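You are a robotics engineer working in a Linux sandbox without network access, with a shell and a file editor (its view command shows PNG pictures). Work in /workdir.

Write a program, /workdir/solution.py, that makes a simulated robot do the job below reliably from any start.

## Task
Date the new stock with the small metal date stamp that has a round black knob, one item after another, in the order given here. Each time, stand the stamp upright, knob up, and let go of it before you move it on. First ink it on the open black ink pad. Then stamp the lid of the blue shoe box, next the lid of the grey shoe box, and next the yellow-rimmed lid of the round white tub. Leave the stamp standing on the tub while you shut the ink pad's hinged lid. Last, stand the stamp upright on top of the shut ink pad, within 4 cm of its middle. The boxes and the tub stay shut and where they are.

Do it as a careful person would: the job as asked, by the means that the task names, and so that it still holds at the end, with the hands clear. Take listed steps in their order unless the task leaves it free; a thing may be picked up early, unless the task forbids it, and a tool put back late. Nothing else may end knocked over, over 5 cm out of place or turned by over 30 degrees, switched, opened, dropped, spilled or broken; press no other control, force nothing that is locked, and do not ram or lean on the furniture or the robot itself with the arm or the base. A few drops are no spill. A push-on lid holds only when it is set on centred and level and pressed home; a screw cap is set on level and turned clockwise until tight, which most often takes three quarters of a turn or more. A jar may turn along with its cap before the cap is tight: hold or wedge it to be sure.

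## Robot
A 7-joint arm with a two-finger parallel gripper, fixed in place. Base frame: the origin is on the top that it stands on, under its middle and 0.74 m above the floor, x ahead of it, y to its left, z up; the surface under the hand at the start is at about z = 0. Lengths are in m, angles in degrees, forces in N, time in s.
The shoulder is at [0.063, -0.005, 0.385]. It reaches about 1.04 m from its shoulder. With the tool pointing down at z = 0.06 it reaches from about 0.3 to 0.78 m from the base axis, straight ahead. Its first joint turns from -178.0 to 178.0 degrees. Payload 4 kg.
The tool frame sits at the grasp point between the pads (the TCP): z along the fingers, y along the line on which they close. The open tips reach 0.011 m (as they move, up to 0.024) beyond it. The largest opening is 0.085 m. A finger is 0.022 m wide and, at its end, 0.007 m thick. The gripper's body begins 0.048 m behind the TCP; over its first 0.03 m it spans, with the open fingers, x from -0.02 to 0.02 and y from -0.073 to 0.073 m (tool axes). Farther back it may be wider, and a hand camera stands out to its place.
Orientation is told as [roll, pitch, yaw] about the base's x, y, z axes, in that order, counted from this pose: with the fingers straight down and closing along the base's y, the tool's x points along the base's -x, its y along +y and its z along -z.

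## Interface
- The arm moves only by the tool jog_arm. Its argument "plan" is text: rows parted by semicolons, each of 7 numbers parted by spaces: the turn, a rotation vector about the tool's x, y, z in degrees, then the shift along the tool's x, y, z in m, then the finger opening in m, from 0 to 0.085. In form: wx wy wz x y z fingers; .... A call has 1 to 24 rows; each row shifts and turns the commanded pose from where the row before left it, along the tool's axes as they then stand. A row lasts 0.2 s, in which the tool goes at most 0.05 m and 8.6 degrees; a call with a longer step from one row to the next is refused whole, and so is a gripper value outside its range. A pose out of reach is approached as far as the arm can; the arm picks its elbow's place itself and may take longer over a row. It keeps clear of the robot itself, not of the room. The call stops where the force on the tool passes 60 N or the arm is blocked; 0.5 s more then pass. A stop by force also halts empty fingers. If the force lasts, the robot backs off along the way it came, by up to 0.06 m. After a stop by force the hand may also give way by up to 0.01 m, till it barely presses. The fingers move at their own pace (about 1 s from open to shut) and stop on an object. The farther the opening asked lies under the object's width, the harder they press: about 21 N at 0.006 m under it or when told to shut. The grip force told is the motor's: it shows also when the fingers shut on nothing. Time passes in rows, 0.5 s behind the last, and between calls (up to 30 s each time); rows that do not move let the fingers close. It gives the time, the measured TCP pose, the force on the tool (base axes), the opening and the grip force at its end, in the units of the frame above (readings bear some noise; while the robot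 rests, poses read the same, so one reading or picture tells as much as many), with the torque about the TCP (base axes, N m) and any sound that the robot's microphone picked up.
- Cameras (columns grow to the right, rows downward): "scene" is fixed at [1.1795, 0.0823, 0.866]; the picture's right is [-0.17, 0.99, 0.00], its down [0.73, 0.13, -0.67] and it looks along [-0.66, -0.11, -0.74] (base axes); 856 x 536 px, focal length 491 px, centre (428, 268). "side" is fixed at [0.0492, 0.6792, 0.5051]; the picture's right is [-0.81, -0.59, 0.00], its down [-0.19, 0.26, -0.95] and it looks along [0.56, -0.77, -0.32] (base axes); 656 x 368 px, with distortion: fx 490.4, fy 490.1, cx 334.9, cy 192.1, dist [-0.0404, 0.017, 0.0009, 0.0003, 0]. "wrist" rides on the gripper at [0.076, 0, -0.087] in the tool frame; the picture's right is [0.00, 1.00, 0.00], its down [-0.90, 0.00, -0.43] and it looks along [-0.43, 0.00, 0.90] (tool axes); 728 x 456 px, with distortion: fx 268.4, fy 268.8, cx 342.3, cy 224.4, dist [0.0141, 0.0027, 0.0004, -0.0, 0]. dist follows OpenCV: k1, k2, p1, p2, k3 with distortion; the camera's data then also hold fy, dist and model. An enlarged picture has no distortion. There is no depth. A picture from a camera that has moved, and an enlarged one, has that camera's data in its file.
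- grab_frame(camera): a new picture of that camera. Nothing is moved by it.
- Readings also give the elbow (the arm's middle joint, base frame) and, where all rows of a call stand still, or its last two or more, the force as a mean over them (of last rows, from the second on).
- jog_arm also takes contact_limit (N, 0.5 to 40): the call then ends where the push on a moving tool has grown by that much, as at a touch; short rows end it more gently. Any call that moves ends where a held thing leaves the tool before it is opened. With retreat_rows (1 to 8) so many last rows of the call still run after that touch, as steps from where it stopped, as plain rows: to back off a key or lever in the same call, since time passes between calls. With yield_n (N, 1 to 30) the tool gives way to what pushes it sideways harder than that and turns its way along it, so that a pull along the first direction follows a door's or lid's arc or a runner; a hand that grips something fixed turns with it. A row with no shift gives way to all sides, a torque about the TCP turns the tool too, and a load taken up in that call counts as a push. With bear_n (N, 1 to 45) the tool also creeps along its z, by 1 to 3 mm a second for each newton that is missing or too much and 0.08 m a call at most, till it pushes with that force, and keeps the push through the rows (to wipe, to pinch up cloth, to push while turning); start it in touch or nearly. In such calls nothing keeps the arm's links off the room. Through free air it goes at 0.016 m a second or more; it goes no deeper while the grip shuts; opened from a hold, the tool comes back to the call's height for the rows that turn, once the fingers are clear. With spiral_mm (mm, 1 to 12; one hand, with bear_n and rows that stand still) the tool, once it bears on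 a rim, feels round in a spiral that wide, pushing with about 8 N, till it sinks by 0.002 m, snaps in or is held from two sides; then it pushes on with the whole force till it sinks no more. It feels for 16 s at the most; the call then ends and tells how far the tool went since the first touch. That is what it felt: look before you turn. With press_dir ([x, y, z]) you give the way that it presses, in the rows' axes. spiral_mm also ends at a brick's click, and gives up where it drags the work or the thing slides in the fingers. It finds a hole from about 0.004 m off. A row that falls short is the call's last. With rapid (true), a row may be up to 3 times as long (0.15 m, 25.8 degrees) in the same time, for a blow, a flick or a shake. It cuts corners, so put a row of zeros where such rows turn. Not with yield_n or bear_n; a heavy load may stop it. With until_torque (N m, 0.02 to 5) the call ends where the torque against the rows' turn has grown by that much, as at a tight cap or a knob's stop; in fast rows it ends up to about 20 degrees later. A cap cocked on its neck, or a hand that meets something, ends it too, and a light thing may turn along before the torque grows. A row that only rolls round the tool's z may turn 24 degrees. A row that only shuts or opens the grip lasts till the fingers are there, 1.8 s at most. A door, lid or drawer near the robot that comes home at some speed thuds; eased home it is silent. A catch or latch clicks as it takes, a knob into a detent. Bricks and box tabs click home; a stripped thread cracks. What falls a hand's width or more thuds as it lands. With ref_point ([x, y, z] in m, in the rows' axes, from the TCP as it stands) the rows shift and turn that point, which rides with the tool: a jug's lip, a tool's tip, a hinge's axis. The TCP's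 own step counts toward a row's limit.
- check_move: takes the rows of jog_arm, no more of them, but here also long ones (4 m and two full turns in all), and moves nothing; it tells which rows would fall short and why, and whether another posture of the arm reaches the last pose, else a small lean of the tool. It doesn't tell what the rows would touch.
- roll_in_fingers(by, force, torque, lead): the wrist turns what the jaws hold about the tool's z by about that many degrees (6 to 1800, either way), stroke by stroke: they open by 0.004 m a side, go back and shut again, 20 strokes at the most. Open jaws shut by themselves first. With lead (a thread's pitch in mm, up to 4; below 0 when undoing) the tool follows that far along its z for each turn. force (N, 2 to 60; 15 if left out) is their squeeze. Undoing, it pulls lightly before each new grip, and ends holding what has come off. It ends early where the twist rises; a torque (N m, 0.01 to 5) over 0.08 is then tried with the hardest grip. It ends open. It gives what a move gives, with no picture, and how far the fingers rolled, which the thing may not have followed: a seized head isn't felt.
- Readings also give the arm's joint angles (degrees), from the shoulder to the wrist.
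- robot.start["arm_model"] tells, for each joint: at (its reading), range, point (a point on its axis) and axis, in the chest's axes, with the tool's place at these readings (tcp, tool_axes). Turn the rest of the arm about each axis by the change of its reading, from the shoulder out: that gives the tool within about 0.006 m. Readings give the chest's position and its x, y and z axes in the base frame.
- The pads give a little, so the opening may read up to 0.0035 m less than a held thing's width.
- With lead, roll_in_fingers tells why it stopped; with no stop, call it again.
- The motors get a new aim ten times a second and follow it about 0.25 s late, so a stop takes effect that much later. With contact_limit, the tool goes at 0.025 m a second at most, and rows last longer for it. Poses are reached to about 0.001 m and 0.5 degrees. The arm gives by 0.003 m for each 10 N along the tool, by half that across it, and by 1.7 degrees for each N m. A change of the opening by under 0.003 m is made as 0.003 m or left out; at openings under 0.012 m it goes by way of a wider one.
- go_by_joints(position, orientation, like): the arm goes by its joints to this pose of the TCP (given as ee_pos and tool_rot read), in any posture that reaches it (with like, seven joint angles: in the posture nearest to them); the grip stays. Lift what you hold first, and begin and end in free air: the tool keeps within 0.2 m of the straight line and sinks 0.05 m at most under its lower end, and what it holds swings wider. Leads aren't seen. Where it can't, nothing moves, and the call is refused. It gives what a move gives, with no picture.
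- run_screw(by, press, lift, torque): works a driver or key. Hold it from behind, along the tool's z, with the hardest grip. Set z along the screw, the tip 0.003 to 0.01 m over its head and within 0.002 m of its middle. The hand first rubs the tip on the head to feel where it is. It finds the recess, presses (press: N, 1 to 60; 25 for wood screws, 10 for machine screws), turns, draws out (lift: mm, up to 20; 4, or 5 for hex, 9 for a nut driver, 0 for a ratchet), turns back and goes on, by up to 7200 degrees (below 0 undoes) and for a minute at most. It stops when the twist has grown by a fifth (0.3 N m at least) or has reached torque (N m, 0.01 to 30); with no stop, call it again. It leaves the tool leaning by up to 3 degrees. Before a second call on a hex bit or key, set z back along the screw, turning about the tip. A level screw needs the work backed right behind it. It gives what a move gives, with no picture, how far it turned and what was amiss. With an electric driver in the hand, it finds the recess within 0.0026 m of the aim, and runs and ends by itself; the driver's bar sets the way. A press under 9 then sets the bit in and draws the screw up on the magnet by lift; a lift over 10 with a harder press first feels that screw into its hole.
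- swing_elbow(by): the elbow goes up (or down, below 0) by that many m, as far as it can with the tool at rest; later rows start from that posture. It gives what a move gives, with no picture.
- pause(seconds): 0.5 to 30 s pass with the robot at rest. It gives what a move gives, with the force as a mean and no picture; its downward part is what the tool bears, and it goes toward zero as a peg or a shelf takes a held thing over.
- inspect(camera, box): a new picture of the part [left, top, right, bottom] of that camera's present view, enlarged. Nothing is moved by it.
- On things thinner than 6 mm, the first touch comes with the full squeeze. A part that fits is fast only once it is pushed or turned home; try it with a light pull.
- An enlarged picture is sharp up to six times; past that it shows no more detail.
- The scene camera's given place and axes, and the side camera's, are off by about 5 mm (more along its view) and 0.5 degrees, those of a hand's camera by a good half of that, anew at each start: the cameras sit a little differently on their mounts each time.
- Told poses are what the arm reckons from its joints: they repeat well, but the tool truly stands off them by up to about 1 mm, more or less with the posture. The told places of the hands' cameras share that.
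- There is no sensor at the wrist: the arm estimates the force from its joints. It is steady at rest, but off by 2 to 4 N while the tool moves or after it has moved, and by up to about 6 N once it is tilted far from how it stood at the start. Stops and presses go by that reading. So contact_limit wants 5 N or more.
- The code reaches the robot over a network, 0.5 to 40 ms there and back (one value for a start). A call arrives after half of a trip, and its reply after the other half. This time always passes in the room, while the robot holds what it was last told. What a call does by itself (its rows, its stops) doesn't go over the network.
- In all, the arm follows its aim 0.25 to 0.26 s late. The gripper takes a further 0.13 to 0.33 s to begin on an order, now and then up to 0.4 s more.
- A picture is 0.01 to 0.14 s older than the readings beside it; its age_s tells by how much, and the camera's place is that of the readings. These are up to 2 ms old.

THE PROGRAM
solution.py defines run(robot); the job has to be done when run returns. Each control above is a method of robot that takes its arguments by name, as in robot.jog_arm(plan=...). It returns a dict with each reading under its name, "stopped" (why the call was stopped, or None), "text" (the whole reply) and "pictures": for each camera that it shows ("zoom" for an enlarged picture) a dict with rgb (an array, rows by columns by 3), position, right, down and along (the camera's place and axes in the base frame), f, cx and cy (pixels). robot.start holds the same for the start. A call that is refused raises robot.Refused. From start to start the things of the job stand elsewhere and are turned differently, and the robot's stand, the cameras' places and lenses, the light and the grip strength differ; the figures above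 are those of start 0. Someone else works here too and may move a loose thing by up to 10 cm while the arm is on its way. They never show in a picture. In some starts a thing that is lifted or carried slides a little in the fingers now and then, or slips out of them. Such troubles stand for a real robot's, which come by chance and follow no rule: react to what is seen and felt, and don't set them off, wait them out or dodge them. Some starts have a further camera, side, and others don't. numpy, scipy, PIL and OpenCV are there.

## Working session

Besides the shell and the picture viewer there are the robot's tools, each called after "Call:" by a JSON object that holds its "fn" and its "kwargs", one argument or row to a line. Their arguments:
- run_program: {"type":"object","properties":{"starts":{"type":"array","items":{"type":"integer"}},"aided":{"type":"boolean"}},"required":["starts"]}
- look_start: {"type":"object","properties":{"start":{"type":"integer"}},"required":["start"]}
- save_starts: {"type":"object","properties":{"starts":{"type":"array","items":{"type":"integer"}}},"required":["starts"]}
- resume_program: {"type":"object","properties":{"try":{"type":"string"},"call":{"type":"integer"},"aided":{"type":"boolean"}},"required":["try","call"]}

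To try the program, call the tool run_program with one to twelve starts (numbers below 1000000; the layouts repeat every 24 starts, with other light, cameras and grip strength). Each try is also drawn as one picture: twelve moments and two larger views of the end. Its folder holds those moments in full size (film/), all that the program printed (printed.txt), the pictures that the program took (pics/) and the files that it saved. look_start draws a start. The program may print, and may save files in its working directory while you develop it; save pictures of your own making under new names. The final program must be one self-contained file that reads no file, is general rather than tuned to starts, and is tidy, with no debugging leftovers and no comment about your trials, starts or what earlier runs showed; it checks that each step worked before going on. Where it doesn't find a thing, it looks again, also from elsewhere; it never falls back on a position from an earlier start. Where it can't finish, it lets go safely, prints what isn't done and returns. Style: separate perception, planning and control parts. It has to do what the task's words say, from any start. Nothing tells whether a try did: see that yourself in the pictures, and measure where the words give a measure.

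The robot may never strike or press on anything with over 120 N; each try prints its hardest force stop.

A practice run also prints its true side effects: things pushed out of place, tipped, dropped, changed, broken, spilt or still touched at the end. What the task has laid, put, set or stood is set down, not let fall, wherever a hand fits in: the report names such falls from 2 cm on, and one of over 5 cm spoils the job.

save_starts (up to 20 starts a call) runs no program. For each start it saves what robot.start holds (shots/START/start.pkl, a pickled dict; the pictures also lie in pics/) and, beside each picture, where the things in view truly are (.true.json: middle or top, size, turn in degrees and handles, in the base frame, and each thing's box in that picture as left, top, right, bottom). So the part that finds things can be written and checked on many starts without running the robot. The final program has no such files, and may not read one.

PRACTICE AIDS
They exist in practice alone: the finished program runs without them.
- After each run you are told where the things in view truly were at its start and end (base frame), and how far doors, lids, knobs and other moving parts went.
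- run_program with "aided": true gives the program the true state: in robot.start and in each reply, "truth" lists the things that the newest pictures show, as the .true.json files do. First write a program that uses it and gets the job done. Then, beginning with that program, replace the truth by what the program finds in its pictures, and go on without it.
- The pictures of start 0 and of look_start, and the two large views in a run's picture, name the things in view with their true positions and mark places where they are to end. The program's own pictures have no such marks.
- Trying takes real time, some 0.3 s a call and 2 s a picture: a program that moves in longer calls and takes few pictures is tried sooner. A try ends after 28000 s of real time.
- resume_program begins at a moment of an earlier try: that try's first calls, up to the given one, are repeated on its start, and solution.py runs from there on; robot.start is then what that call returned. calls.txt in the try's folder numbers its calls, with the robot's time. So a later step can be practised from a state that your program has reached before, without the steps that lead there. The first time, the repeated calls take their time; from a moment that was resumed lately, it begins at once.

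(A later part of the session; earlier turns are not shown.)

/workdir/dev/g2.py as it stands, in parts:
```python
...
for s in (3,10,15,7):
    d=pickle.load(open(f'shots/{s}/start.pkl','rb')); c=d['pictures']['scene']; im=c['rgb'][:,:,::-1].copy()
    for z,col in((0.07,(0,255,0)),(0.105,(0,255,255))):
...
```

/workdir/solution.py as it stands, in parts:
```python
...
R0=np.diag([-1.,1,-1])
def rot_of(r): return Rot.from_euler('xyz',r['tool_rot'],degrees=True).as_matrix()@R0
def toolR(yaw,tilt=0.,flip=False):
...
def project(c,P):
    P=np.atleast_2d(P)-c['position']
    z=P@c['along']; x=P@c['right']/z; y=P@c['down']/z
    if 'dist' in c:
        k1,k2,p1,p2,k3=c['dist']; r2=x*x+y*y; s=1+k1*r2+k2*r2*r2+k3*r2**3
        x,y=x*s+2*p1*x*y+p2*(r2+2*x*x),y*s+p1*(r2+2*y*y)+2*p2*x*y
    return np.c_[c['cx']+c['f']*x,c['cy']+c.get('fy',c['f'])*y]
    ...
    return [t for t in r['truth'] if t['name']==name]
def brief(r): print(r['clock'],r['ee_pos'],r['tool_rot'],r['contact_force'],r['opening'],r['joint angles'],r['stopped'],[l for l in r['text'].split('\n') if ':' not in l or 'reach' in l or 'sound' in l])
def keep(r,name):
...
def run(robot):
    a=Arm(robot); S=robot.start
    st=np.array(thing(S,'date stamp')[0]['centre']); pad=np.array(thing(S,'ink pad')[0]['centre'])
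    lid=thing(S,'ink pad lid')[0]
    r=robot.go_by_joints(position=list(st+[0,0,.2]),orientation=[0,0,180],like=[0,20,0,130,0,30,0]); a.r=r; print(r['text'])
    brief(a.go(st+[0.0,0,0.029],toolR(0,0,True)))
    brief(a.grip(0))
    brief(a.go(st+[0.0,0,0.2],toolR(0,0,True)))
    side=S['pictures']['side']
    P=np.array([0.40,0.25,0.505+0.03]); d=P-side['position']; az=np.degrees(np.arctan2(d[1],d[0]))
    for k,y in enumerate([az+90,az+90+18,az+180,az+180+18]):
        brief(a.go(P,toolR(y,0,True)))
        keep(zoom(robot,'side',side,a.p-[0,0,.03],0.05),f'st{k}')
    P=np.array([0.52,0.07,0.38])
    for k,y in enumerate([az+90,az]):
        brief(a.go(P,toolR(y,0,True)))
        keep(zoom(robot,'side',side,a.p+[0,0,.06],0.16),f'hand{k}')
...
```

View /workdir/dev/s.png

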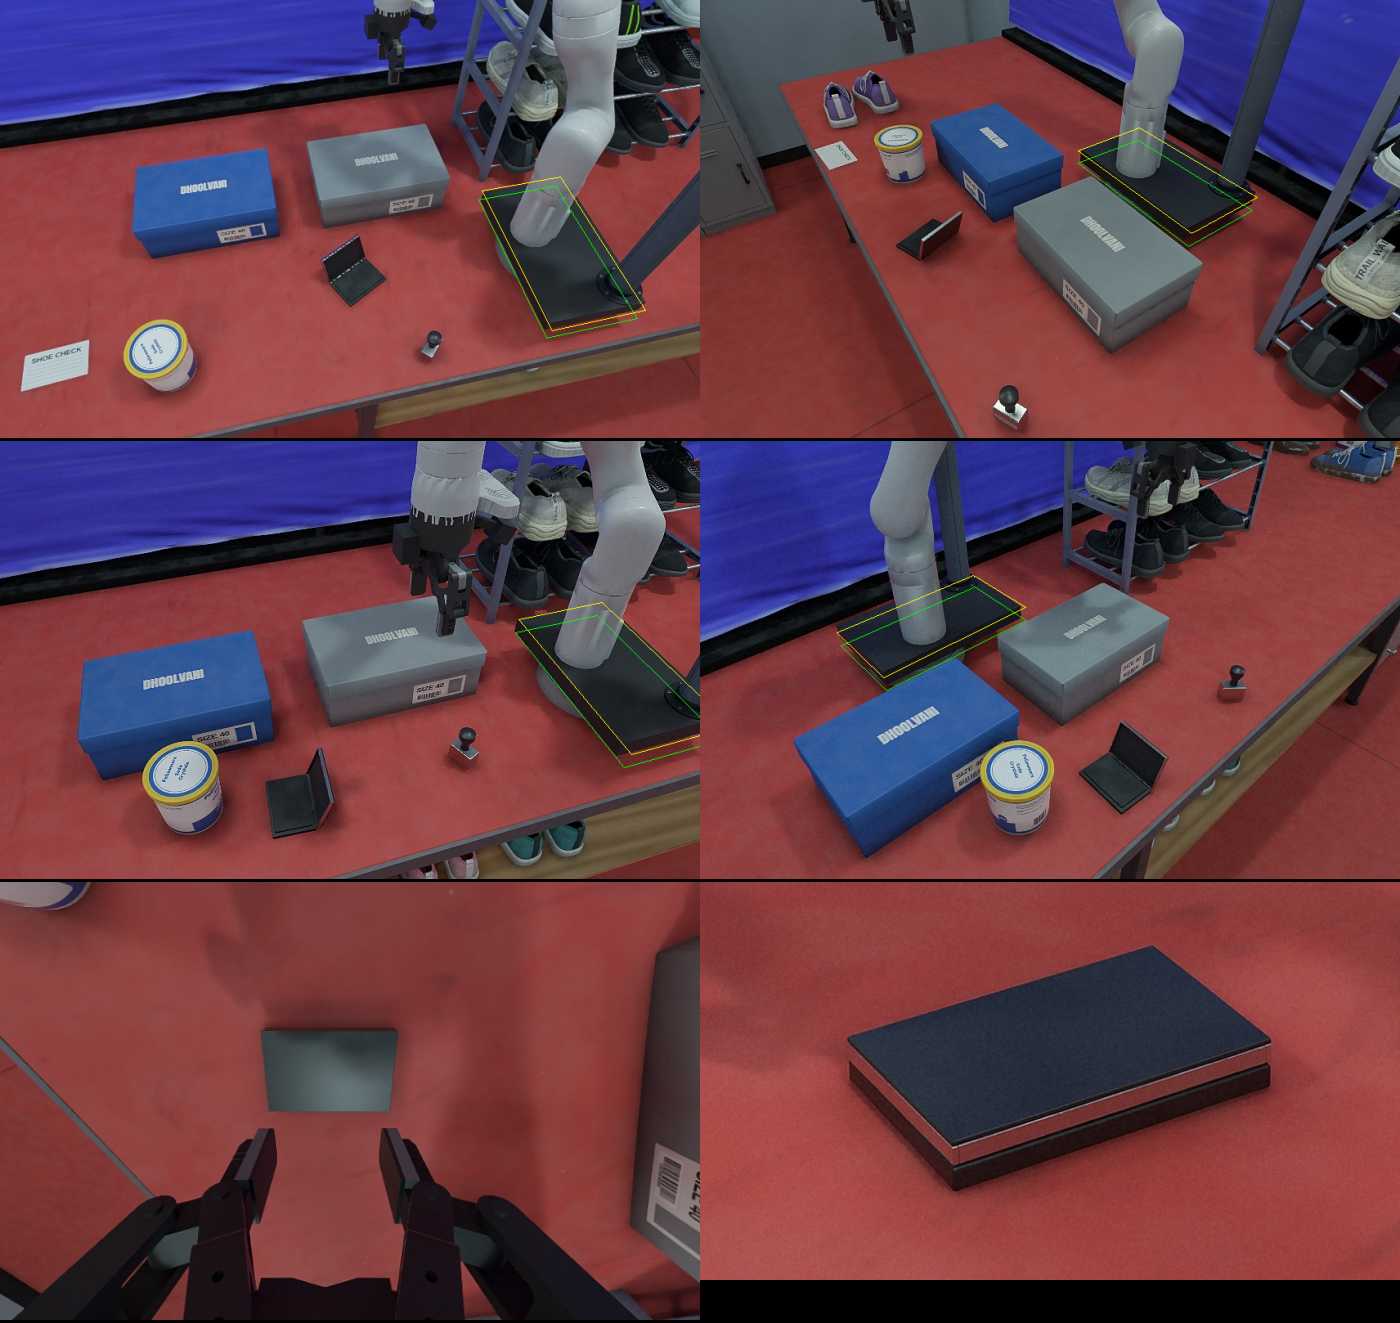

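```bash
cd /workdir; mkdir -p src; cat > src/1_basics.py <<'EOF'
"""Ink a date stamp, stamp two shoe boxes and a tub, shut the ink pad, park the stamp on it.

The parts, in this order: shapes, perception, planning, control, and the job itself.
Lengths are in m and angles in degrees. A hand pose is an array (x, y, z, heading, lean):
the fingers close along a level line and lean from straight down toward the heading, which
is also the side of the hand that its camera is on.
"""
import itertools
from dataclasses import dataclass, field, replace

import cv2
import numpy as np
from scipy import ndimage
from scipy.spatial import ConvexHull
from scipy.spatial.transform import Rotation

# ======================================================================================
# Shapes
# ======================================================================================

UP = np.array([0.0, 0.0, 1.0])

STAMP_HEIGHT = 0.081
STAMP_BODY = ((-0.024, -0.013, 0.004), (0.024, 0.013, 0.036))
KNOB_HEIGHT = 0.070
KNOB_RADIUS = 0.015

PAD_HALF = (0.055, 0.036)
PAD_TRAY_TOP = 0.008
PAD_FELT_TOP = 0.013
PAD_HINGE = np.array([0.0, 0.036, 0.008])
LID_THICKNESS = 0.008

BOX_HALF = (0.160, 0.100)
BOX_TOP = 0.120
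TUB_RADIUS = 0.059
TUB_TOP = 0.111

ROBOT_STAND = ((-0.07, -0.13, 0.0), (0.14, 0.245, 0.105))


class Unfinished(Exception):
    """A step of the job cannot be done."""


def wrapped(angle):
    return (np.asarray(angle) + 180.0) % 360.0 - 180.0


def unit(vectors):
    return vectors / np.maximum(np.linalg.norm(vectors, axis=-1, keepdims=True), 1e-12)


def turned(axis, angle):
    """Rotation matrices about the 'x', 'y' or 'z' axis, for one angle or an array of them."""
    cos, sin = np.cos(np.radians(angle)), np.sin(np.radians(angle))
    i = "xyz".index(axis)
    j, k = (i + 1) % 3, (i + 2) % 3
    matrix = np.zeros(np.shape(angle) + (3, 3))
    matrix[..., i, i] = 1.0
    matrix[..., j, j] = matrix[..., k, k] = cos
    matrix[..., k, j], matrix[..., j, k] = sin, -sin
    return matrix


def direction_of(vector):
    return np.degrees(np.arctan2(vector[..., 1], vector[..., 0]))


def corners(low, high):
    return np.array(list(itertools.product(*zip(low, high))))


def hand_axes(poses):
    """The tool's x, y and z axes, as columns, of one hand pose or an array of them."""
    return turned("z", poses[..., 3]) @ turned("y", -poses[..., 4]) @ np.diag([1.0, -1.0, -1.0])


def shifted(poses, shift):
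    result = np.array(poses, float)
    result[..., :3] += shift
    return result


def backed_off(poses, distance):
    return shifted(poses, -distance * hand_axes(poses)[..., 2])


def finger_reach(opening):
    """How far the fingertips stand out beyond the grasp point."""
    return float(np.interp(opening, [0.0, 0.03, 0.06, 0.085], [0.024, 0.022, 0.018, 0.011]))


def hand_parts(opening):
    """The hand as convex parts in the tool frame, the two fingers first."""
    gap, tip = opening / 2, finger_reach(opening)
    finger = np.vstack([corners((-0.011, gap, tip - 0.039), (0.011, gap + 0.007, tip)),
                        corners((-0.008, gap, tip - 0.039), (0.008, gap + 0.014, tip - 0.007))])
    links = np.vstack([corners((-0.020, gap, tip - 0.052), (0.020, gap + 0.030, tip - 0.038)),
                       corners((-0.020, 0.008, -0.088), (0.020, 0.060 + 0.3 * gap, -0.066))])
    palm = corners((-0.020, -0.042, -0.100), (0.020, 0.042, -0.048))
    plug = corners((-0.058, -0.018, -0.122), (-0.030, 0.018, -0.082))
    camera = corners((0.062, -0.015, -0.118), (0.098, 0.015, -0.082))
    sensor = corners((0.030, -0.046, -0.170), (0.076, 0.046, -0.142))
    ring = turned("z", np.arange(0, 360, 45)) @ [0.046, 0.0, 0.0]
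    barrel = np.vstack([0.9 * ring - 0.100 * UP, ring - 0.340 * UP])
    mirror = np.array([1.0, -1.0, 1.0])
    return [finger, finger * mirror, links, links * mirror, palm, plug, camera, sensor, barrel]


@dataclass(frozen=True)
class Solid:
    """A block that the hand keeps clear of; `rounding` rounds its upright edges."""
    origin: np.ndarray
    axes: np.ndarray
    low: tuple
    high: tuple
    rounding: float = 0.0

    def distance(self, points):
        low, high = np.array(self.low), np.array(self.high)
        beyond = np.abs((points - self.origin) @ self.axes - (low + high) / 2) - (high - low) / 2
        flat = beyond[..., :2] + self.rounding
        sideways = (np.linalg.norm(np.maximum(flat, 0), axis=-1)
                    + np.minimum(flat.max(axis=-1), 0) - self.rounding)
        upward = beyond[..., 2]
        return (np.hypot(np.maximum(sideways, 0), np.maximum(upward, 0))
                + np.minimum(np.maximum(sideways, upward), 0))


@dataclass(frozen=True)
class Thing:
    """Where a thing is: the middle of its foot and its axes."""
    origin: np.ndarray
    axes: np.ndarray = field(default_factory=lambda: np.eye(3))

    def point(self, local):
        return self.origin + np.asarray(local) @ self.axes.T

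    def block(self, low, high, rounding=0.0):
        return Solid(self.origin, self.axes, low, high, rounding)


class Box(Thing):
    top = BOX_TOP
    leeway = 0.05

    def solids(self):
        return [self.block((-BOX_HALF[0], -BOX_HALF[1], 0.0), (*BOX_HALF, BOX_TOP))]


class Tub(Thing):
    top = TUB_TOP
    leeway = 0.02

    def solids(self):
        radius = TUB_RADIUS
        return [self.block((-radius, -radius, 0.0), (radius, radius, TUB_TOP), radius)]


@dataclass(frozen=True)
class Pad(Thing):
    """The ink pad, hinged along its +y edge; `lid_angle` is 0 when it is shut."""
    lid_angle: float = 0.0
    leeway = 0.005

    @property
    def shut(self):
        return self.lid_angle < 8.0

    @property
    def top(self):
        return PAD_TRAY_TOP + LID_THICKNESS if self.shut else PAD_FELT_TOP

    def lid(self):
        """The lid's frame: on the hinge, -y toward its free edge, z out of its outer face."""
        return Thing(self.point(PAD_HINGE), self.axes @ turned("x", -self.lid_angle))

    def solids(self):
        length, width = PAD_HALF
        return [self.block((-length, -width, 0.0), (length, width, PAD_FELT_TOP)),
                self.lid().block((-length, -2 * width, 0.0), (length, 0.0, LID_THICKNESS))]


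class Stamp(Thing):
    @property
    def knob(self):
        return self.point(KNOB_HEIGHT * UP)

    @property
    def tilt(self):
        return float(np.degrees(np.arccos(np.clip(self.axes[2, 2], -1.0, 1.0))))

    def solids(self):
        low, high = STAMP_BODY
        radius = KNOB_RADIUS
        return [self.block((*low[:2], 0.0), high),
                self.block((-radius, -radius, high[2]), (radius, radius, STAMP_HEIGHT), radius)]


EOF
cat > src/3_planning.py <<'EOF'
# ======================================================================================
# Planning
# ======================================================================================

WIDE_OPEN = 0.085
RELEASE_OPENING = 0.060
KNOB_OPENING = 2 * KNOB_RADIUS
LOOK_DISTANCE = 0.10
CARRY_GAP = 0.025
LID_PUSH_RADIUS = 0.055
HEADINGS = np.arange(-150.0, 151.0, 10.0)
LEANS = np.arange(-30.0, 81.0, 5.0)


def sampled(waypoints, stride=0.03, swing=8.0):
    """Poses along the straight legs between the waypoints, without the first waypoint."""
    poses = []
    for start, end in zip(waypoints, waypoints[1:]):
        change = end - start
        count = max(np.linalg.norm(change[:3]) / stride, np.linalg.norm(change[3:]) / swing, 1)
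        poses.extend(np.linspace(start, end, int(np.ceil(count)) + 1)[1:])
    return np.array(poses)


def skin_points(parts, spacing=0.02):
    """Points along the edges of convex parts."""
    points = []
    for part in parts:
        faces = ConvexHull(part).simplices
        for i, j in {tuple(sorted(pair)) for face in faces
                     for pair in itertools.combinations(face, 2)}:
            count = int(np.linalg.norm(part[i] - part[j]) / spacing) + 2
            points.append(np.linspace(part[i], part[j], count))
    points = np.vstack(points)
    cells = np.round(points / (0.6 * spacing)).astype(int)
    return np.vstack([*parts, points[np.unique(cells, axis=0, return_index=True)[1]]])


def clearance(poses, points, solids):
    """For each pose, how far points that ride on the tool stay from the table and solids."""
    placed = poses[:, None, :3] + points @ hand_axes(poses).transpose(0, 2, 1)
    gap = placed[..., 2].min(axis=1)
    for solid in solids:
        gap = np.minimum(gap, solid.distance(placed).min(axis=1))
    return gap


def crowding(gap, least, ample=0.035):
    """The cost of a clearance: none when it is ample, endless under the least allowed."""
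    return np.where(gap < least, np.inf, 4.0 * np.maximum(1.0 - gap / ample, 0.0) ** 2)


class Kinematics:
    """The arm with its elbow up, in the upright plane through shoulder and wrist."""

    def __init__(self, start):
        model = start["arm_model"]
        joints = np.array(model["point"])
        self.shoulder = start["chest position"] + np.array([*joints[0, :2], joints[1, 2]])
        self.upper_arm = np.linalg.norm(joints[3] - joints[1])
        self.forearm = np.linalg.norm(joints[5] - joints[3])
        self.hand = np.linalg.norm(model["tcp"] - joints[5])
        self.low, self.high = np.array(model["range"]).T

    def bearing(self, points):
        return direction_of(points[..., :3] - self.shoulder)

    def wrist(self, poses):
        return backed_off(poses, self.hand)[..., :3]

    def joints(self, poses):
        """The joint angles for each pose, and how far each angle is from its range's end."""
        reach = self.wrist(poses) - self.shoulder
        upper, fore = self.upper_arm, self.forearm
        cos_elbow = ((reach ** 2).sum(axis=-1) - upper ** 2 - fore ** 2) / (2 * upper * fore)
        elbow = np.arccos(np.clip(cos_elbow, -1.0, 1.0))
        pitch = (np.arctan2(np.linalg.norm(reach[:, :2], axis=-1), reach[:, 2])
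                 - np.arctan2(fore * np.sin(elbow), upper + fore * np.cos(elbow)))
        swing, pitch, elbow = direction_of(reach), np.degrees(pitch), np.degrees(elbow)
        forearm = turned("z", swing) @ turned("y", pitch + elbow)
        rest = forearm.transpose(0, 2, 1) @ hand_axes(poses) @ turned("z", 180.0)
        twist = -direction_of(rest[:, :, 2])
        bend = np.degrees(np.arccos(np.clip(rest[:, 2, 2], -1.0, 1.0)))
        roll = -np.degrees(np.arctan2(rest[:, 2, 1], -rest[:, 2, 0]))
        flipped = np.abs(twist) + np.abs(roll) > 200.0
        twist, roll = wrapped(twist + 180.0 * flipped), wrapped(roll + 180.0 * flipped)
        angles = np.stack([swing, pitch, 0 * swing, elbow, twist,
                           np.where(flipped, -bend, bend), roll], axis=-1)
        return angles, np.minimum(angles - self.low, self.high - angles)

    def strain(self, poses):
        """The cost of each pose: it grows near the joints' ends and is endless past them."""
        angles, room = self.joints(poses)
        least = np.array([5.0, 5.0, 0.0, 2.0, 10.0, 4.0, 10.0])
        ample = np.array([20.0, 20.0, 1.0, 10.0, 80.0, 20.0, 80.0])
        cost = 2.0 * (np.maximum(1.0 - room / ample, 0.0) ** 2).sum(axis=-1)
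        cost += 4.0 * np.maximum(1.0 - angles[:, 3] / 45.0, 0.0) ** 2
        return np.where((room < least).any(axis=-1) | (angles[:, 3] < 12.0), np.inf, cost)


@dataclass(frozen=True)
class Transfer:
    """The hand's poses where it takes the stamp and where it stands it."""
    pick: np.ndarray
    place: np.ndarray


class Planner:
    """Chooses hand poses and ways between them among the things, as last seen."""

    def __init__(self, kinematics, things):
        self.kinematics = kinematics
        self.things = things
        self.skins = {opening: skin_points(hand_parts(opening))
                      for opening in (0.0, KNOB_OPENING, RELEASE_OPENING, WIDE_OPEN)}

    def solids(self, *left_out):
        found = [Solid(np.zeros(3), np.eye(3), *ROBOT_STAND)]
        for name, thing in self.things.items():
            if name not in left_out:
                found += thing.solids()
        return found

    def exposure(self, poses):
        """The cost of taking the wrist out of the sector that the job's low things span."""
        spanned = self.kinematics.bearing(np.array([t.origin for t in self.things.values()]))
        bearing = self.kinematics.bearing(self.kinematics.wrist(poses))
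        return np.maximum(np.maximum(spanned.min() - bearing, bearing - spanned.max()), 0) / 4.0

    def cost(self, poses, opening, solids, least=0.008):
        cost = self.kinematics.strain(poses) + self.exposure(poses)
        usable = np.isfinite(cost)
        if usable.any():
            cost[usable] += crowding(clearance(poses[usable], self.skins[opening], solids), least)
        return cost

    def around(self, point, leans=LEANS):
        """Hand poses at a point, for every lean (rows) and heading (columns)."""
        lean, heading = np.meshgrid(leans, self.kinematics.bearing(point) + HEADINGS,
                                    indexing="ij")
        return np.dstack([np.broadcast_to(point, (*lean.shape, 3)), heading, lean])

    def station_cost(self, poses, least=0.008):
        """The cost of taking or leaving the stamp at each pose, with the way in and out."""
        flat, solids = poses.reshape(-1, 5), self.solids("stamp")
        cost = self.cost(flat, RELEASE_OPENING, solids, least)
        for others in (backed_off(flat, LOOK_DISTANCE / 2), backed_off(flat, LOOK_DISTANCE),
                       shifted(flat, 0.05 * UP)):
            usable = np.isfinite(cost)
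            cost[usable] += 0.2 * self.cost(others[usable], RELEASE_OPENING, solids, least)
        return cost.reshape(poses.shape[:-1])

    def transfers(self, target, spot):
        """Ways to take the stamp and stand it on a spot of the target, the best first."""
        stamp = self.things["stamp"]
        picks = self.around(stamp.knob)
        pick_cost = self.station_cost(picks)
        pick_cost += 0.5 * np.sin(np.radians(picks[..., 3] - direction_of(stamp.axes[:, 0]))) ** 2
        inward = unit((self.kinematics.shoulder - spot) * [1.0, 1.0, 0.0])
        options = []
        for share in (0.0, 0.5, 1.0):
            places = self.around(spot + share * target.leeway * inward + KNOB_HEIGHT * UP)
            place_cost = self.station_cost(places) + 3.0 * share
            turn = np.abs(HEADINGS[:, None] - HEADINGS) / 300.0
            total = (pick_cost[:, :, None] + place_cost[:, None, :] + turn
                     + np.abs(LEANS)[:, None, None] / 40.0)
            for index in np.argsort(total, axis=None)[:400]:
                row, first, second = np.unravel_index(index, total.shape)
                if np.isfinite(total[row, first, second]):
                    options.append((total[row, first, second],
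                                    Transfer(picks[row, first], places[row, second])))
        return spread_out(options, lambda option: np.r_[option.pick[3:], option.place[3]])

    def routes(self, start, goal, opening, load=None):
        """Clear ways from one pose to another, low ones first; `load` rides on the tool."""
        solids = self.solids() if load is None else self.solids("stamp")
        points = self.skins[opening] if load is None else np.vstack([self.skins[opening], load])
        at_ends = clearance(np.array([start, goal]), points, solids).min()
        least = min(at_ends - 0.002, CARRY_GAP)
        ways = [[start, goal]] if load is None else []
        for height in max(start[2], goal[2]) + np.arange(0.0, 0.25, 0.015):
            up, over = (np.r_[pose[:2], height, pose[3:]] for pose in (start, goal))
            ways += [[start, up, over, goal],
                     [start, up, np.r_[up[:3], over[3:]], over, goal],
                     [start, up, np.r_[over[:3], up[3:]], over, goal]]
        for way in ways:
            poses, aloft = sampled(way, 0.015), sampled(way[1:-1] if len(way) > 2 else way, 0.015)
            if (np.isfinite(self.kinematics.strain(poses[:-1])).all()
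                    and clearance(poses, points, solids).min() >= least
                    and (len(way) == 2 or clearance(aloft, points, solids).min() >= CARRY_GAP)):
                yield way

    def lid_sweeps(self):
        """Paths on which the shut fingertips push the pad's lid down, the best first."""
        pad = self.things["pad"]
        angles = np.linspace(pad.lid_angle + 22.0, 6.0, int(pad.lid_angle / 7.0) + 3)
        lids = [replace(pad, lid_angle=angle).lid() for angle in angles]
        touches = np.array([lid.point([0.0, -LID_PUSH_RADIUS, LID_THICKNESS]) for lid in lids])
        normals = np.array([lid.axes[:, 2] for lid in lids])
        tips = corners((-0.010, -0.007, 0.020), (0.010, 0.007, finger_reach(0.0)))
        behind_tips = self.skins[0.0][self.skins[0.0][:, 2] < -0.012]
        others = self.solids("pad")
        options = []
        for stance in self.around(pad.origin, np.arange(-10.0, 61.0, 10.0)).reshape(-1, 5):
            turned_tips = tips @ hand_axes(stance).T
            middle = turned_tips.mean(axis=0)
            depth = ((middle - turned_tips) @ normals.T).max(axis=0)
            path = np.tile(stance, (len(angles), 1))
            path[:, :3] = touches + depth[:, None] * normals - middle
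            path = np.vstack([shifted(path[0], 0.06 * UP), path])
            cost = self.cost(path[::3], 0.0, others).max()
            if not np.isfinite(cost):
                continue
            gap = min(clearance(pose[None], behind_tips,
                                replace(pad, lid_angle=min(angle, pad.lid_angle)).solids())[0]
                      for pose, angle in zip(path[1::3], angles[::3]))
            across = np.sin(np.radians(stance[3] - direction_of(pad.axes[:, 0])))
            hooked = max(hand_axes(stance)[:, 2] @ pad.axes[:, 1], 0.0)
            cost += crowding(gap, 0.004, 0.015) + abs(stance[4]) / 30.0 + 0.3 * across ** 2
            options.append((cost + 2.0 * hooked, path))
        return spread_out(options, lambda path: path[0, 3:])


def spread_out(options, angles_of, count=12):
    """The cheapest of (cost, option) pairs, leaving out those much like a cheaper one."""
    chosen = []
    for cost, option in sorted(options, key=lambda pair: pair[0]):
        if np.isfinite(cost) and len(chosen) < count and all(
                np.abs(angles_of(option) - angles_of(other)).max() > 14.0 for other in chosen):
            chosen.append(option)
    return chosen


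EOF
cat > src/4_control.py <<'EOF'
# ======================================================================================
# Control
# ======================================================================================

MAX_ROWS = 24
TOUCH_FORCE = 7.0


class Arm:
    """Moves the hand through poses and keeps track of the pose last commanded."""

    def __init__(self, robot, kinematics):
        self.robot = robot
        self.kinematics = kinematics
        self.reading = robot.start
        self.opening = WIDE_OPEN
        self.position, self.axes = self.measured()
        joints = self.reading["joint angles"]
        self.heading = joints[0] + joints[6]

    def measured(self):
        turn = Rotation.from_euler("xyz", self.reading["tool_rot"], degrees=True).as_matrix()
        return np.array(self.reading["ee_pos"]), turn @ np.diag([-1.0, 1.0, -1.0])

    @property
    def pose(self):
        heading = direction_of(self.axes[:, 1]) + 90.0
        lean = np.degrees(np.arctan2(self.axes[2, 0], -self.axes[2, 2]))
        return np.r_[self.position, self.heading + wrapped(heading - self.heading), lean]

    @property
    def holds_knob(self):
        return self.opening == 0.0 and abs(self.reading["opening"] - KNOB_OPENING) < 0.006

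    def plan_text(self, poses):
        rows, position, axes = [], self.position, self.axes
        for pose in poses:
            turn = Rotation.from_matrix(axes.T @ hand_axes(pose)).as_rotvec(degrees=True)
            rows.append([*turn, *(pose[:3] - position) @ axes, self.opening])
            position, axes = pose[:3], hand_axes(pose)
        return "; ".join(" ".join(f"{value:.5f}" for value in row) for row in rows)

    def reaches(self, way):
        """Whether the arm, from its present posture, can follow the waypoints."""
        for stride in (0.1, 0.2, 0.4, 1.0):
            poses = sampled([self.pose, *way], stride, 150.0 * stride)
            if len(poses) <= MAX_ROWS:
                break
        try:
            return "fall short" not in self.robot.check_move(plan=self.plan_text(poses))["text"]
        except self.robot.Refused:
            return False

    def follow(self, way, stride=0.035, **options):
        """Go through the waypoints; False where the hand was stopped or fell short."""
        poses = sampled([self.pose, *way], stride, 7.0)
        poses = np.vstack([poses, poses[-1]])
        for chunk in np.array_split(poses, -(-len(poses) // MAX_ROWS)):
            self.reading = self.robot.jog_arm(plan=self.plan_text(chunk), **options)
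            if not self.arrived(chunk[-1]):
                return False
        return True

    def arrived(self, pose):
        position, axes = self.measured()
        turn = Rotation.from_matrix(axes.T @ hand_axes(pose)).magnitude()
        stopped = self.reading["stopped"] or "stopped" in self.reading["text"]
        there = not stopped and np.linalg.norm(position - pose[:3]) < 0.005 and turn < 0.04
        self.position, self.axes = (pose[:3], hand_axes(pose)) if there else (position, axes)
        self.heading = pose[3] if there else self.pose[3]
        return there

    def touch(self, pose, force=TOUCH_FORCE):
        """Creep toward a pose; True where the hand met something on the way."""
        return not self.follow([pose], 0.004, contact_limit=force)

    def change_posture(self, pose):
        """Go to a pose in free air by the joints, to the posture with the elbow up."""
        turn = Rotation.from_matrix(hand_axes(pose) @ np.diag([-1.0, 1.0, -1.0]))
        try:
            self.reading = self.robot.go_by_joints(
                position=pose[:3].tolist(), orientation=turn.as_euler("xyz", True).tolist(),
                like=self.kinematics.joints(pose[None])[0][0].tolist())
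        except self.robot.Refused:
            return False
        return self.arrived(pose)

    def set_fingers(self, opening):
        self.opening = opening
        self.reading = self.robot.jog_arm(plan=f"0 0 0 0 0 0 {opening}")

    def rest(self, seconds=0.5):
        self.reading = self.robot.pause(seconds=seconds)


EOF
cat > dev/aided_job.py <<'EOF'
import pickle, time
class Tap:
    def __init__(s,robot):
        s.robot=robot; s.start=robot.start; s.Refused=robot.Refused; s.n=0; s.known={}; s.last=robot.start; s.tag='start'; s.log=[]
        s.note(robot.start,'start')
    def note(s,r,name):
        if 'ee_pos' in r: s.last=r
        for t in r.get('truth',[]):
            key=t['name']
            if key=='box lid':
                old=[k for k in s.known if k.startswith('box') and np.linalg.norm(np.subtract(s.known[k]['centre'],t['centre']))<0.2]
                key=old[0] if old else 'box%d'%sum(k.startswith('box') for k in s.known)
            elif key not in('date stamp','ink pad','ink pad lid','lid'): continue
            if key in s.known and key!='date stamp' and key!='ink pad lid' and np.linalg.norm(np.subtract(s.known[key]['centre'],t['centre']))>0.003:
                print('MOVED',s.last['clock'],key,s.known[key]['centre'],t['centre'],s.known[key].get('yaw'),t.get('yaw'))
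            s.known[key]=t
        if r.get('pictures'):
            pics={k:dict(v,rgb=cv2.imencode('.png',v['rgb'])[1]) for k,v in r['pictures'].items()}
            pickle.dump(dict(tag=s.tag,pictures=pics,known=dict(s.known),reading={k:v for k,v in s.last.items() if k not in('pictures','truth')}),open('rec%03d.pkl'%s.n,'wb'))
    def __getattr__(s,name):
        f=getattr(s.robot,name)
        def call(**k):
            r=f(**k); s.n+=1; s.note(r,name)
            if name=='check_move':
                if 'short' in r['text']: print('   chk',r['text'][:170])
            elif 'ee_pos' in r:
                extra=[l for l in r['text'].split('\n') if l.split(':')[0] not in('clock','ee_pos','tool_rot','contact_force','ft_torque','opening','gripper_force','joint angles','elbow','chest position','chest axes','mean force',"joints allow a turn about the tool's z of")]
                print('  ',s.n,name[:3],r['clock'],r['ee_pos'],r['tool_rot'],r['opening'],np.round(r['joint angles']).astype(int).tolist(),r['stopped'] or '',str(extra)[:200] if extra else '')
            return r
        return call
def from_truth(tap,things):
    k=tap.known
    def base(t): return np.array([*t['centre'][:2],0.]),turned('z',t['yaw'])
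    t=k['date stamp']; things['stamp']=Stamp(np.array([*t['centre'][:2],t['foot_top_z'][0]]),turned('z',t['yaw']))
    things['pad']=Pad(*base(k['ink pad']),k['ink pad lid']['now'])
    things['tub']=Tub(*base(k['lid']))
    things['blue box']=Box(*base(k['box0'])); things['grey box']=Box(*base(k['box1']))
    c=tap.start['pictures']['scene']
    def blue(b):
        d=b.origin+0.12*UP+b.axes@[0,0.05,0]-c['position']; u=c['cx']+c['f']*(d@c['right'])/(d@c['along']); v=c['cy']+c['f']*(d@c['down'])/(d@c['along'])
        p=c['rgb'][int(v),int(u)].astype(float); return p[2]-p[0]
    if blue(things['blue box'])<blue(things['grey box']): things['blue box'],things['grey box']=things['grey box'],things['blue box']
def zoom(robot,cam,c,P,half):
    d=P-c['position']; z=d@c['along']; u=c['cx']+c['f']*(d@c['right'])/z; v=c['cy']+c['f']*(d@c['down'])/z; h=c['f']*half/z
    H,W=c['rgb'].shape[:2]
    box=[int(max(0,u-1.6*h)),int(max(0,v-h)),int(min(W,u+1.6*h)),int(min(H,v+h))]
    if box[2]-box[0]>10 and box[3]-box[1]>10: return robot.inspect(camera=cam,box=box)
def run(robot):
    robot=Tap(robot); kin=Kinematics(robot.start); arm=Arm(robot,kin); things={}; from_truth(robot,things); pl=Planner(kin,things)
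    def look(tag,P=None,half=0.06,scene=False):
        robot.tag=tag
        if scene: robot.grab_frame(camera='scene')
        else:
            pos,ax=arm.measured(); c=dict(robot.start['pictures']['wrist'],position=pos+ax@[0.076,0,-0.087],right=ax[:,1],down=ax@[-.9026,0,-.4306],along=ax@[-.4306,0,.9026])
            if P is None: robot.grab_frame(camera='wrist')
            else: zoom(robot,'wrist',c,P,half)
        from_truth(robot,things); t=robot.known['date stamp']; pos,ax=arm.measured()
        print(tag,'stamp',t['centre'],t['yaw'],t['tilt'],'in hand',np.round((t['centre']-pos)@ax*1000),'lid',things['pad'].lid_angle)
    def go(goal,opening,load=None,then=()):
        for way in itertools.islice(pl.routes(arm.pose,goal,opening,load),4):
            if arm.reaches([*way[1:],*then]): return way
    mid=np.mean([things[n].origin for n in('stamp','pad','tub')],axis=0); b=kin.bearing(mid)
    over=np.r_[(kin.shoulder+turned('z',b)@[0.42,0,0])[:2],0.38,b,20.]
    print('posture',arm.change_posture(over)); look('overview'); look('overview scene',scene=True)
    def move(name):
        for attempt in range(3):
            target=things[name]; t0=time.time()
            spot=target.origin+target.top*UP
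            opts=pl.transfers(target,spot); print('==',name,len(opts),'%.1fs'%(time.time()-t0))
            load=corners((-.028,-.028,0),(.028,.028,.036))
            for tr in opts:
                st=things['stamp']; ld=(st.point(corners((-.024,-.013,0),(.024,.013,.036)))-tr.pick[:3])@hand_axes(tr.pick)
                carry=next(pl.routes(tr.pick,shifted(tr.place,0.02*UP),KNOB_OPENING,ld),None)
                print('  option',np.round(tr.pick,3),np.round(tr.place,3),carry is not None)
                if carry is None: continue
                way=go(backed_off(tr.pick,LOOK_DISTANCE),RELEASE_OPENING,then=[*carry,tr.place])
                if way: break
            else: raise Unfinished(name)
            arm.opening=RELEASE_OPENING; arm.follow(way[1:])
            look('pre '+name,st.point([0,0,.04]))
            if np.linalg.norm(things['stamp'].origin-st.origin)>0.004: print('STAMP MOVED'); continue
            arm.follow([backed_off(tr.pick,0.045)]); look('near '+name,st.point([0,0,.04]))
            if np.linalg.norm(things['stamp'].origin-st.origin)>0.004: print('STAMP MOVED'); arm.follow([backed_off(tr.pick,0.1)]); continue
            arm.follow([tr.pick],0.015); arm.set_fingers(0.0); look('held '+name,st.point([0,0,.04]))
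            ok=arm.follow(carry[1:-1]); look('hover '+name)
            ok=ok and arm.follow(carry[-1:]); look('low '+name,arm.position-0.03*UP)
            if not ok or not arm.holds_knob:
                print('LOST'); arm.rest(1); look('lost'); look('lost scene',scene=True); raise Unfinished('lost')
            hit=arm.touch(shifted(tr.place,-0.012*UP)); print('touch',hit,np.round((arm.position-tr.place[:3])*1000,1))
            arm.set_fingers(RELEASE_OPENING); arm.follow([backed_off(arm.pose,LOOK_DISTANCE)],0.02)
            look('post '+name,spot+0.04*UP,0.07); print('placed off',np.round((things['stamp'].origin-spot)*1000))
            return
    for n in('pad','blue box','grey box','tub'): move(n)
    t0=time.time(); opts=pl.lid_sweeps(); print('== lid',len(opts),'%.1fs'%(time.time()-t0))
    for path in opts:
        print('  option',np.round(path[0],3))
        way=go(path[0],RELEASE_OPENING,then=path[1::3])
        if way: break
    else: raise Unfinished('lid')
    arm.follow(way[1:]); look('lid before'); arm.set_fingers(0.0); arm.follow(path[1:2],0.02); arm.follow(path[2:],0.005)
    hit=arm.touch(shifted(arm.pose,-0.02*UP)); print('touch',hit,arm.position)
    arm.follow([shifted(arm.pose,0.1*UP)]); arm.set_fingers(RELEASE_OPENING); look('lid after'); look('lid after scene',scene=True)
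    move('pad')
EOF
cat src/1_basics.py src/3_planning.py src/4_control.py dev/aided_job.py > solution.py
cat > dev/offline_plan.py <<'EOF'
import sys,json,pickle,time; sys.path.insert(0,'.')
from solution import *
class R: pass
for s in map(int,sys.argv[1:]):
    r=R(); r.start=pickle.load(open(f'shots/{s}/start.pkl','rb')); r.Refused=Exception
    r.start['truth']=json.load(open(f'shots/{s}/pics/000_scene.true.json'))['things']
    import os; os.chdir('/tmp'); tap=Tap(r); os.chdir('/workdir'); things={}; from_truth(tap,things); kin=Kinematics(r.start); pl=Planner(kin,things)
    out=[]; t0=time.time()
    for n in('pad','blue box','grey box','tub','lid','pad'):
        if n=='lid':
            o=pl.lid_sweeps(); out.append('lid(%d,%d)'%(o[0][0,3]-kin.bearing(o[0][0]),o[0][0,4]) if o else 'NONE'); things['pad']=replace(things['pad'],lid_angle=0.); continue
        t=things[n]; spot=t.origin+t.top*UP; o=pl.transfers(t,spot)
        if not o: out.append('NONE'); continue
        tr=o[0]; out.append('%s(l%d %d>%d off%d)'%(n[:4],tr.pick[4],tr.pick[3]-kin.bearing(tr.pick),tr.place[3]-kin.bearing(tr.place),1000*np.linalg.norm(tr.place[:2]-spot[:2])))
        things['stamp']=Stamp(tr.place[:3]-KNOB_HEIGHT*UP,turned('z',tr.place[3]-tr.pick[3])@things['stamp'].axes)
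    print(s,*out,'%.1fs'%(time.time()-t0),len(pl.skins[0.06]))
EOF
python3 dev/offline_plan.py $(seq 0 19)
```

```text
0 pad(l-5 -60>-40 off0) blue(l25 -10>0 off0) grey(l30 -30>-30 off0) tub(l15 -60>0 off0) lid(154,20) pad(l15 0>0 off0) 12.5s 647
1 pad(l0 0>0 off0) blue(l25 0>0 off0) grey(l25 0>0 off0) tub(l0 0>0 off0) lid(0,10) pad(l0 0>0 off0) 14.4s 647
2 pad(l0 90>70 off0) blue(l20 60>10 off0) grey(l20 10>0 off0) tub(l55 -90>0 off0) lid(57,10) pad(l50 0>0 off0) 10.9s 647
3 pad(l0 0>-50 off0) blue(l15 -30>-10 off0) grey(l15 -10>-10 off0) tub(l25 -20>0 off0) lid(-49,-10) pad(l25 0>40 off0) 13.2s 647
4 pad(l-10 -70>-70 off0) blue(l25 90>10 off0) grey(l25 0>0 off0) tub(l45 -39>-10 off0) lid(-78,20) pad(l45 10>10 off0) 11.4s 647
5 pad(l20 80>-20 off0) blue(l50 50>0 off0) grey(l50 0>-20 off0) tub(l70 -30>0 off0) lid(-56,30) pad(l75 0>0 off0) 6.2s 647
6 pad(l0 30>30 off0) blue(l15 39>10 off0) grey(l15 -10>-30 off0) tub(l0 -30>-30 off0) lid(58,10) pad(l0 -30>-30 off0) 14.8s 647
7 pad(l0 20>60 off0) blue(l0 60>60 off0) grey(l0 50>50 off0) tub(l0 50>50 off0) lid(-110,20) pad(l0 50>50 off0) 15.5s 647
8 pad(l0 80>50 off0) blue(l25 40>0 off0) grey(l25 0>-20 off0) tub(l45 -120>0 off0) lid(-144,20) pad(l45 0>0 off0) 11.3s 647
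9 pad(l0 -60>-40 off0) blue(l20 -10>-10 off0) grey(l20 -29>-29 off0) tub(l25 -40>0 off0) lid(-17,-10) pad(l25 0>-10 off0) 11.8s 647
10 pad(l0 -80>-70 off0) blue(l0 -70>-70 off0) grey(l0 90>90 off0) tub(l0 90>90 off0) lid(-49,30) pad(l0 -90>-90 off0) 15.6s 647
11 pad(l0 -90>-70 off0) blue(l30 0>0 off0) grey(l30 -10>-20 off0) tub(l15 -70>-40 off0) lid(137,20) pad(l15 -40>0 off0) 13.1s 647
12 pad(l0 90>20 off0) blue(l30 40>0 off0) grey(l35 -19>-20 off0) tub(l35 -29>0 off0) lid(8,-10) pad(l30 0>50 off0) 10.8s 647
13 pad(l-5 -40>-10 off0) blue(l35 0>0 off0) grey(l40 -20>-20 off0) tub(l25 -30>0 off0) lid(-141,30) pad(l25 0>0 off0) 11.5s 647
14 pad(l0 90>90 off0) blue(l20 80>20 off0) grey(l20 30>-30 off0) tub(l25 -40>-20 off0) lid(81,-10) pad(l25 20>20 off0) 11.1s 647
15 pad(l0 -70>-30 off0) blue(l20 0>0 off0) grey(l20 -30>-30 off0) tub(l20 -30>-20 off0) lid(-2,30) pad(l20 -20>0 off0) 11.6s 647
16 pad(l-5 -30>-100 off0) blue(l35 70>10 off0) grey(l35 10>-20 off0) tub(l60 -40>0 off0) lid(-97,20) pad(l65 10>10 off0) 8.9s 647
17 pad(l0 90>70 off0) blue(l20 50>10 off0) grey(l20 10>0 off0) tub(l30 -40>-10 off0) lid(72,20) pad(l35 30>50 off0) 12.1s 647
18 pad(l0 70>70 off0) blue(l20 59>0 off0) grey(l25 0>0 off0) tub(l15 0>0 off0) lid(60,30) pad(l15 10>10 off0) 14.6s 647
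19 pad(l0 40>40 off0) blue(l20 40>20 off0) grey(l20 10>0 off0) tub(l35 -40>0 off0) lid(-5,30) pad(l35 0>0 off0) 12.1s 647
```

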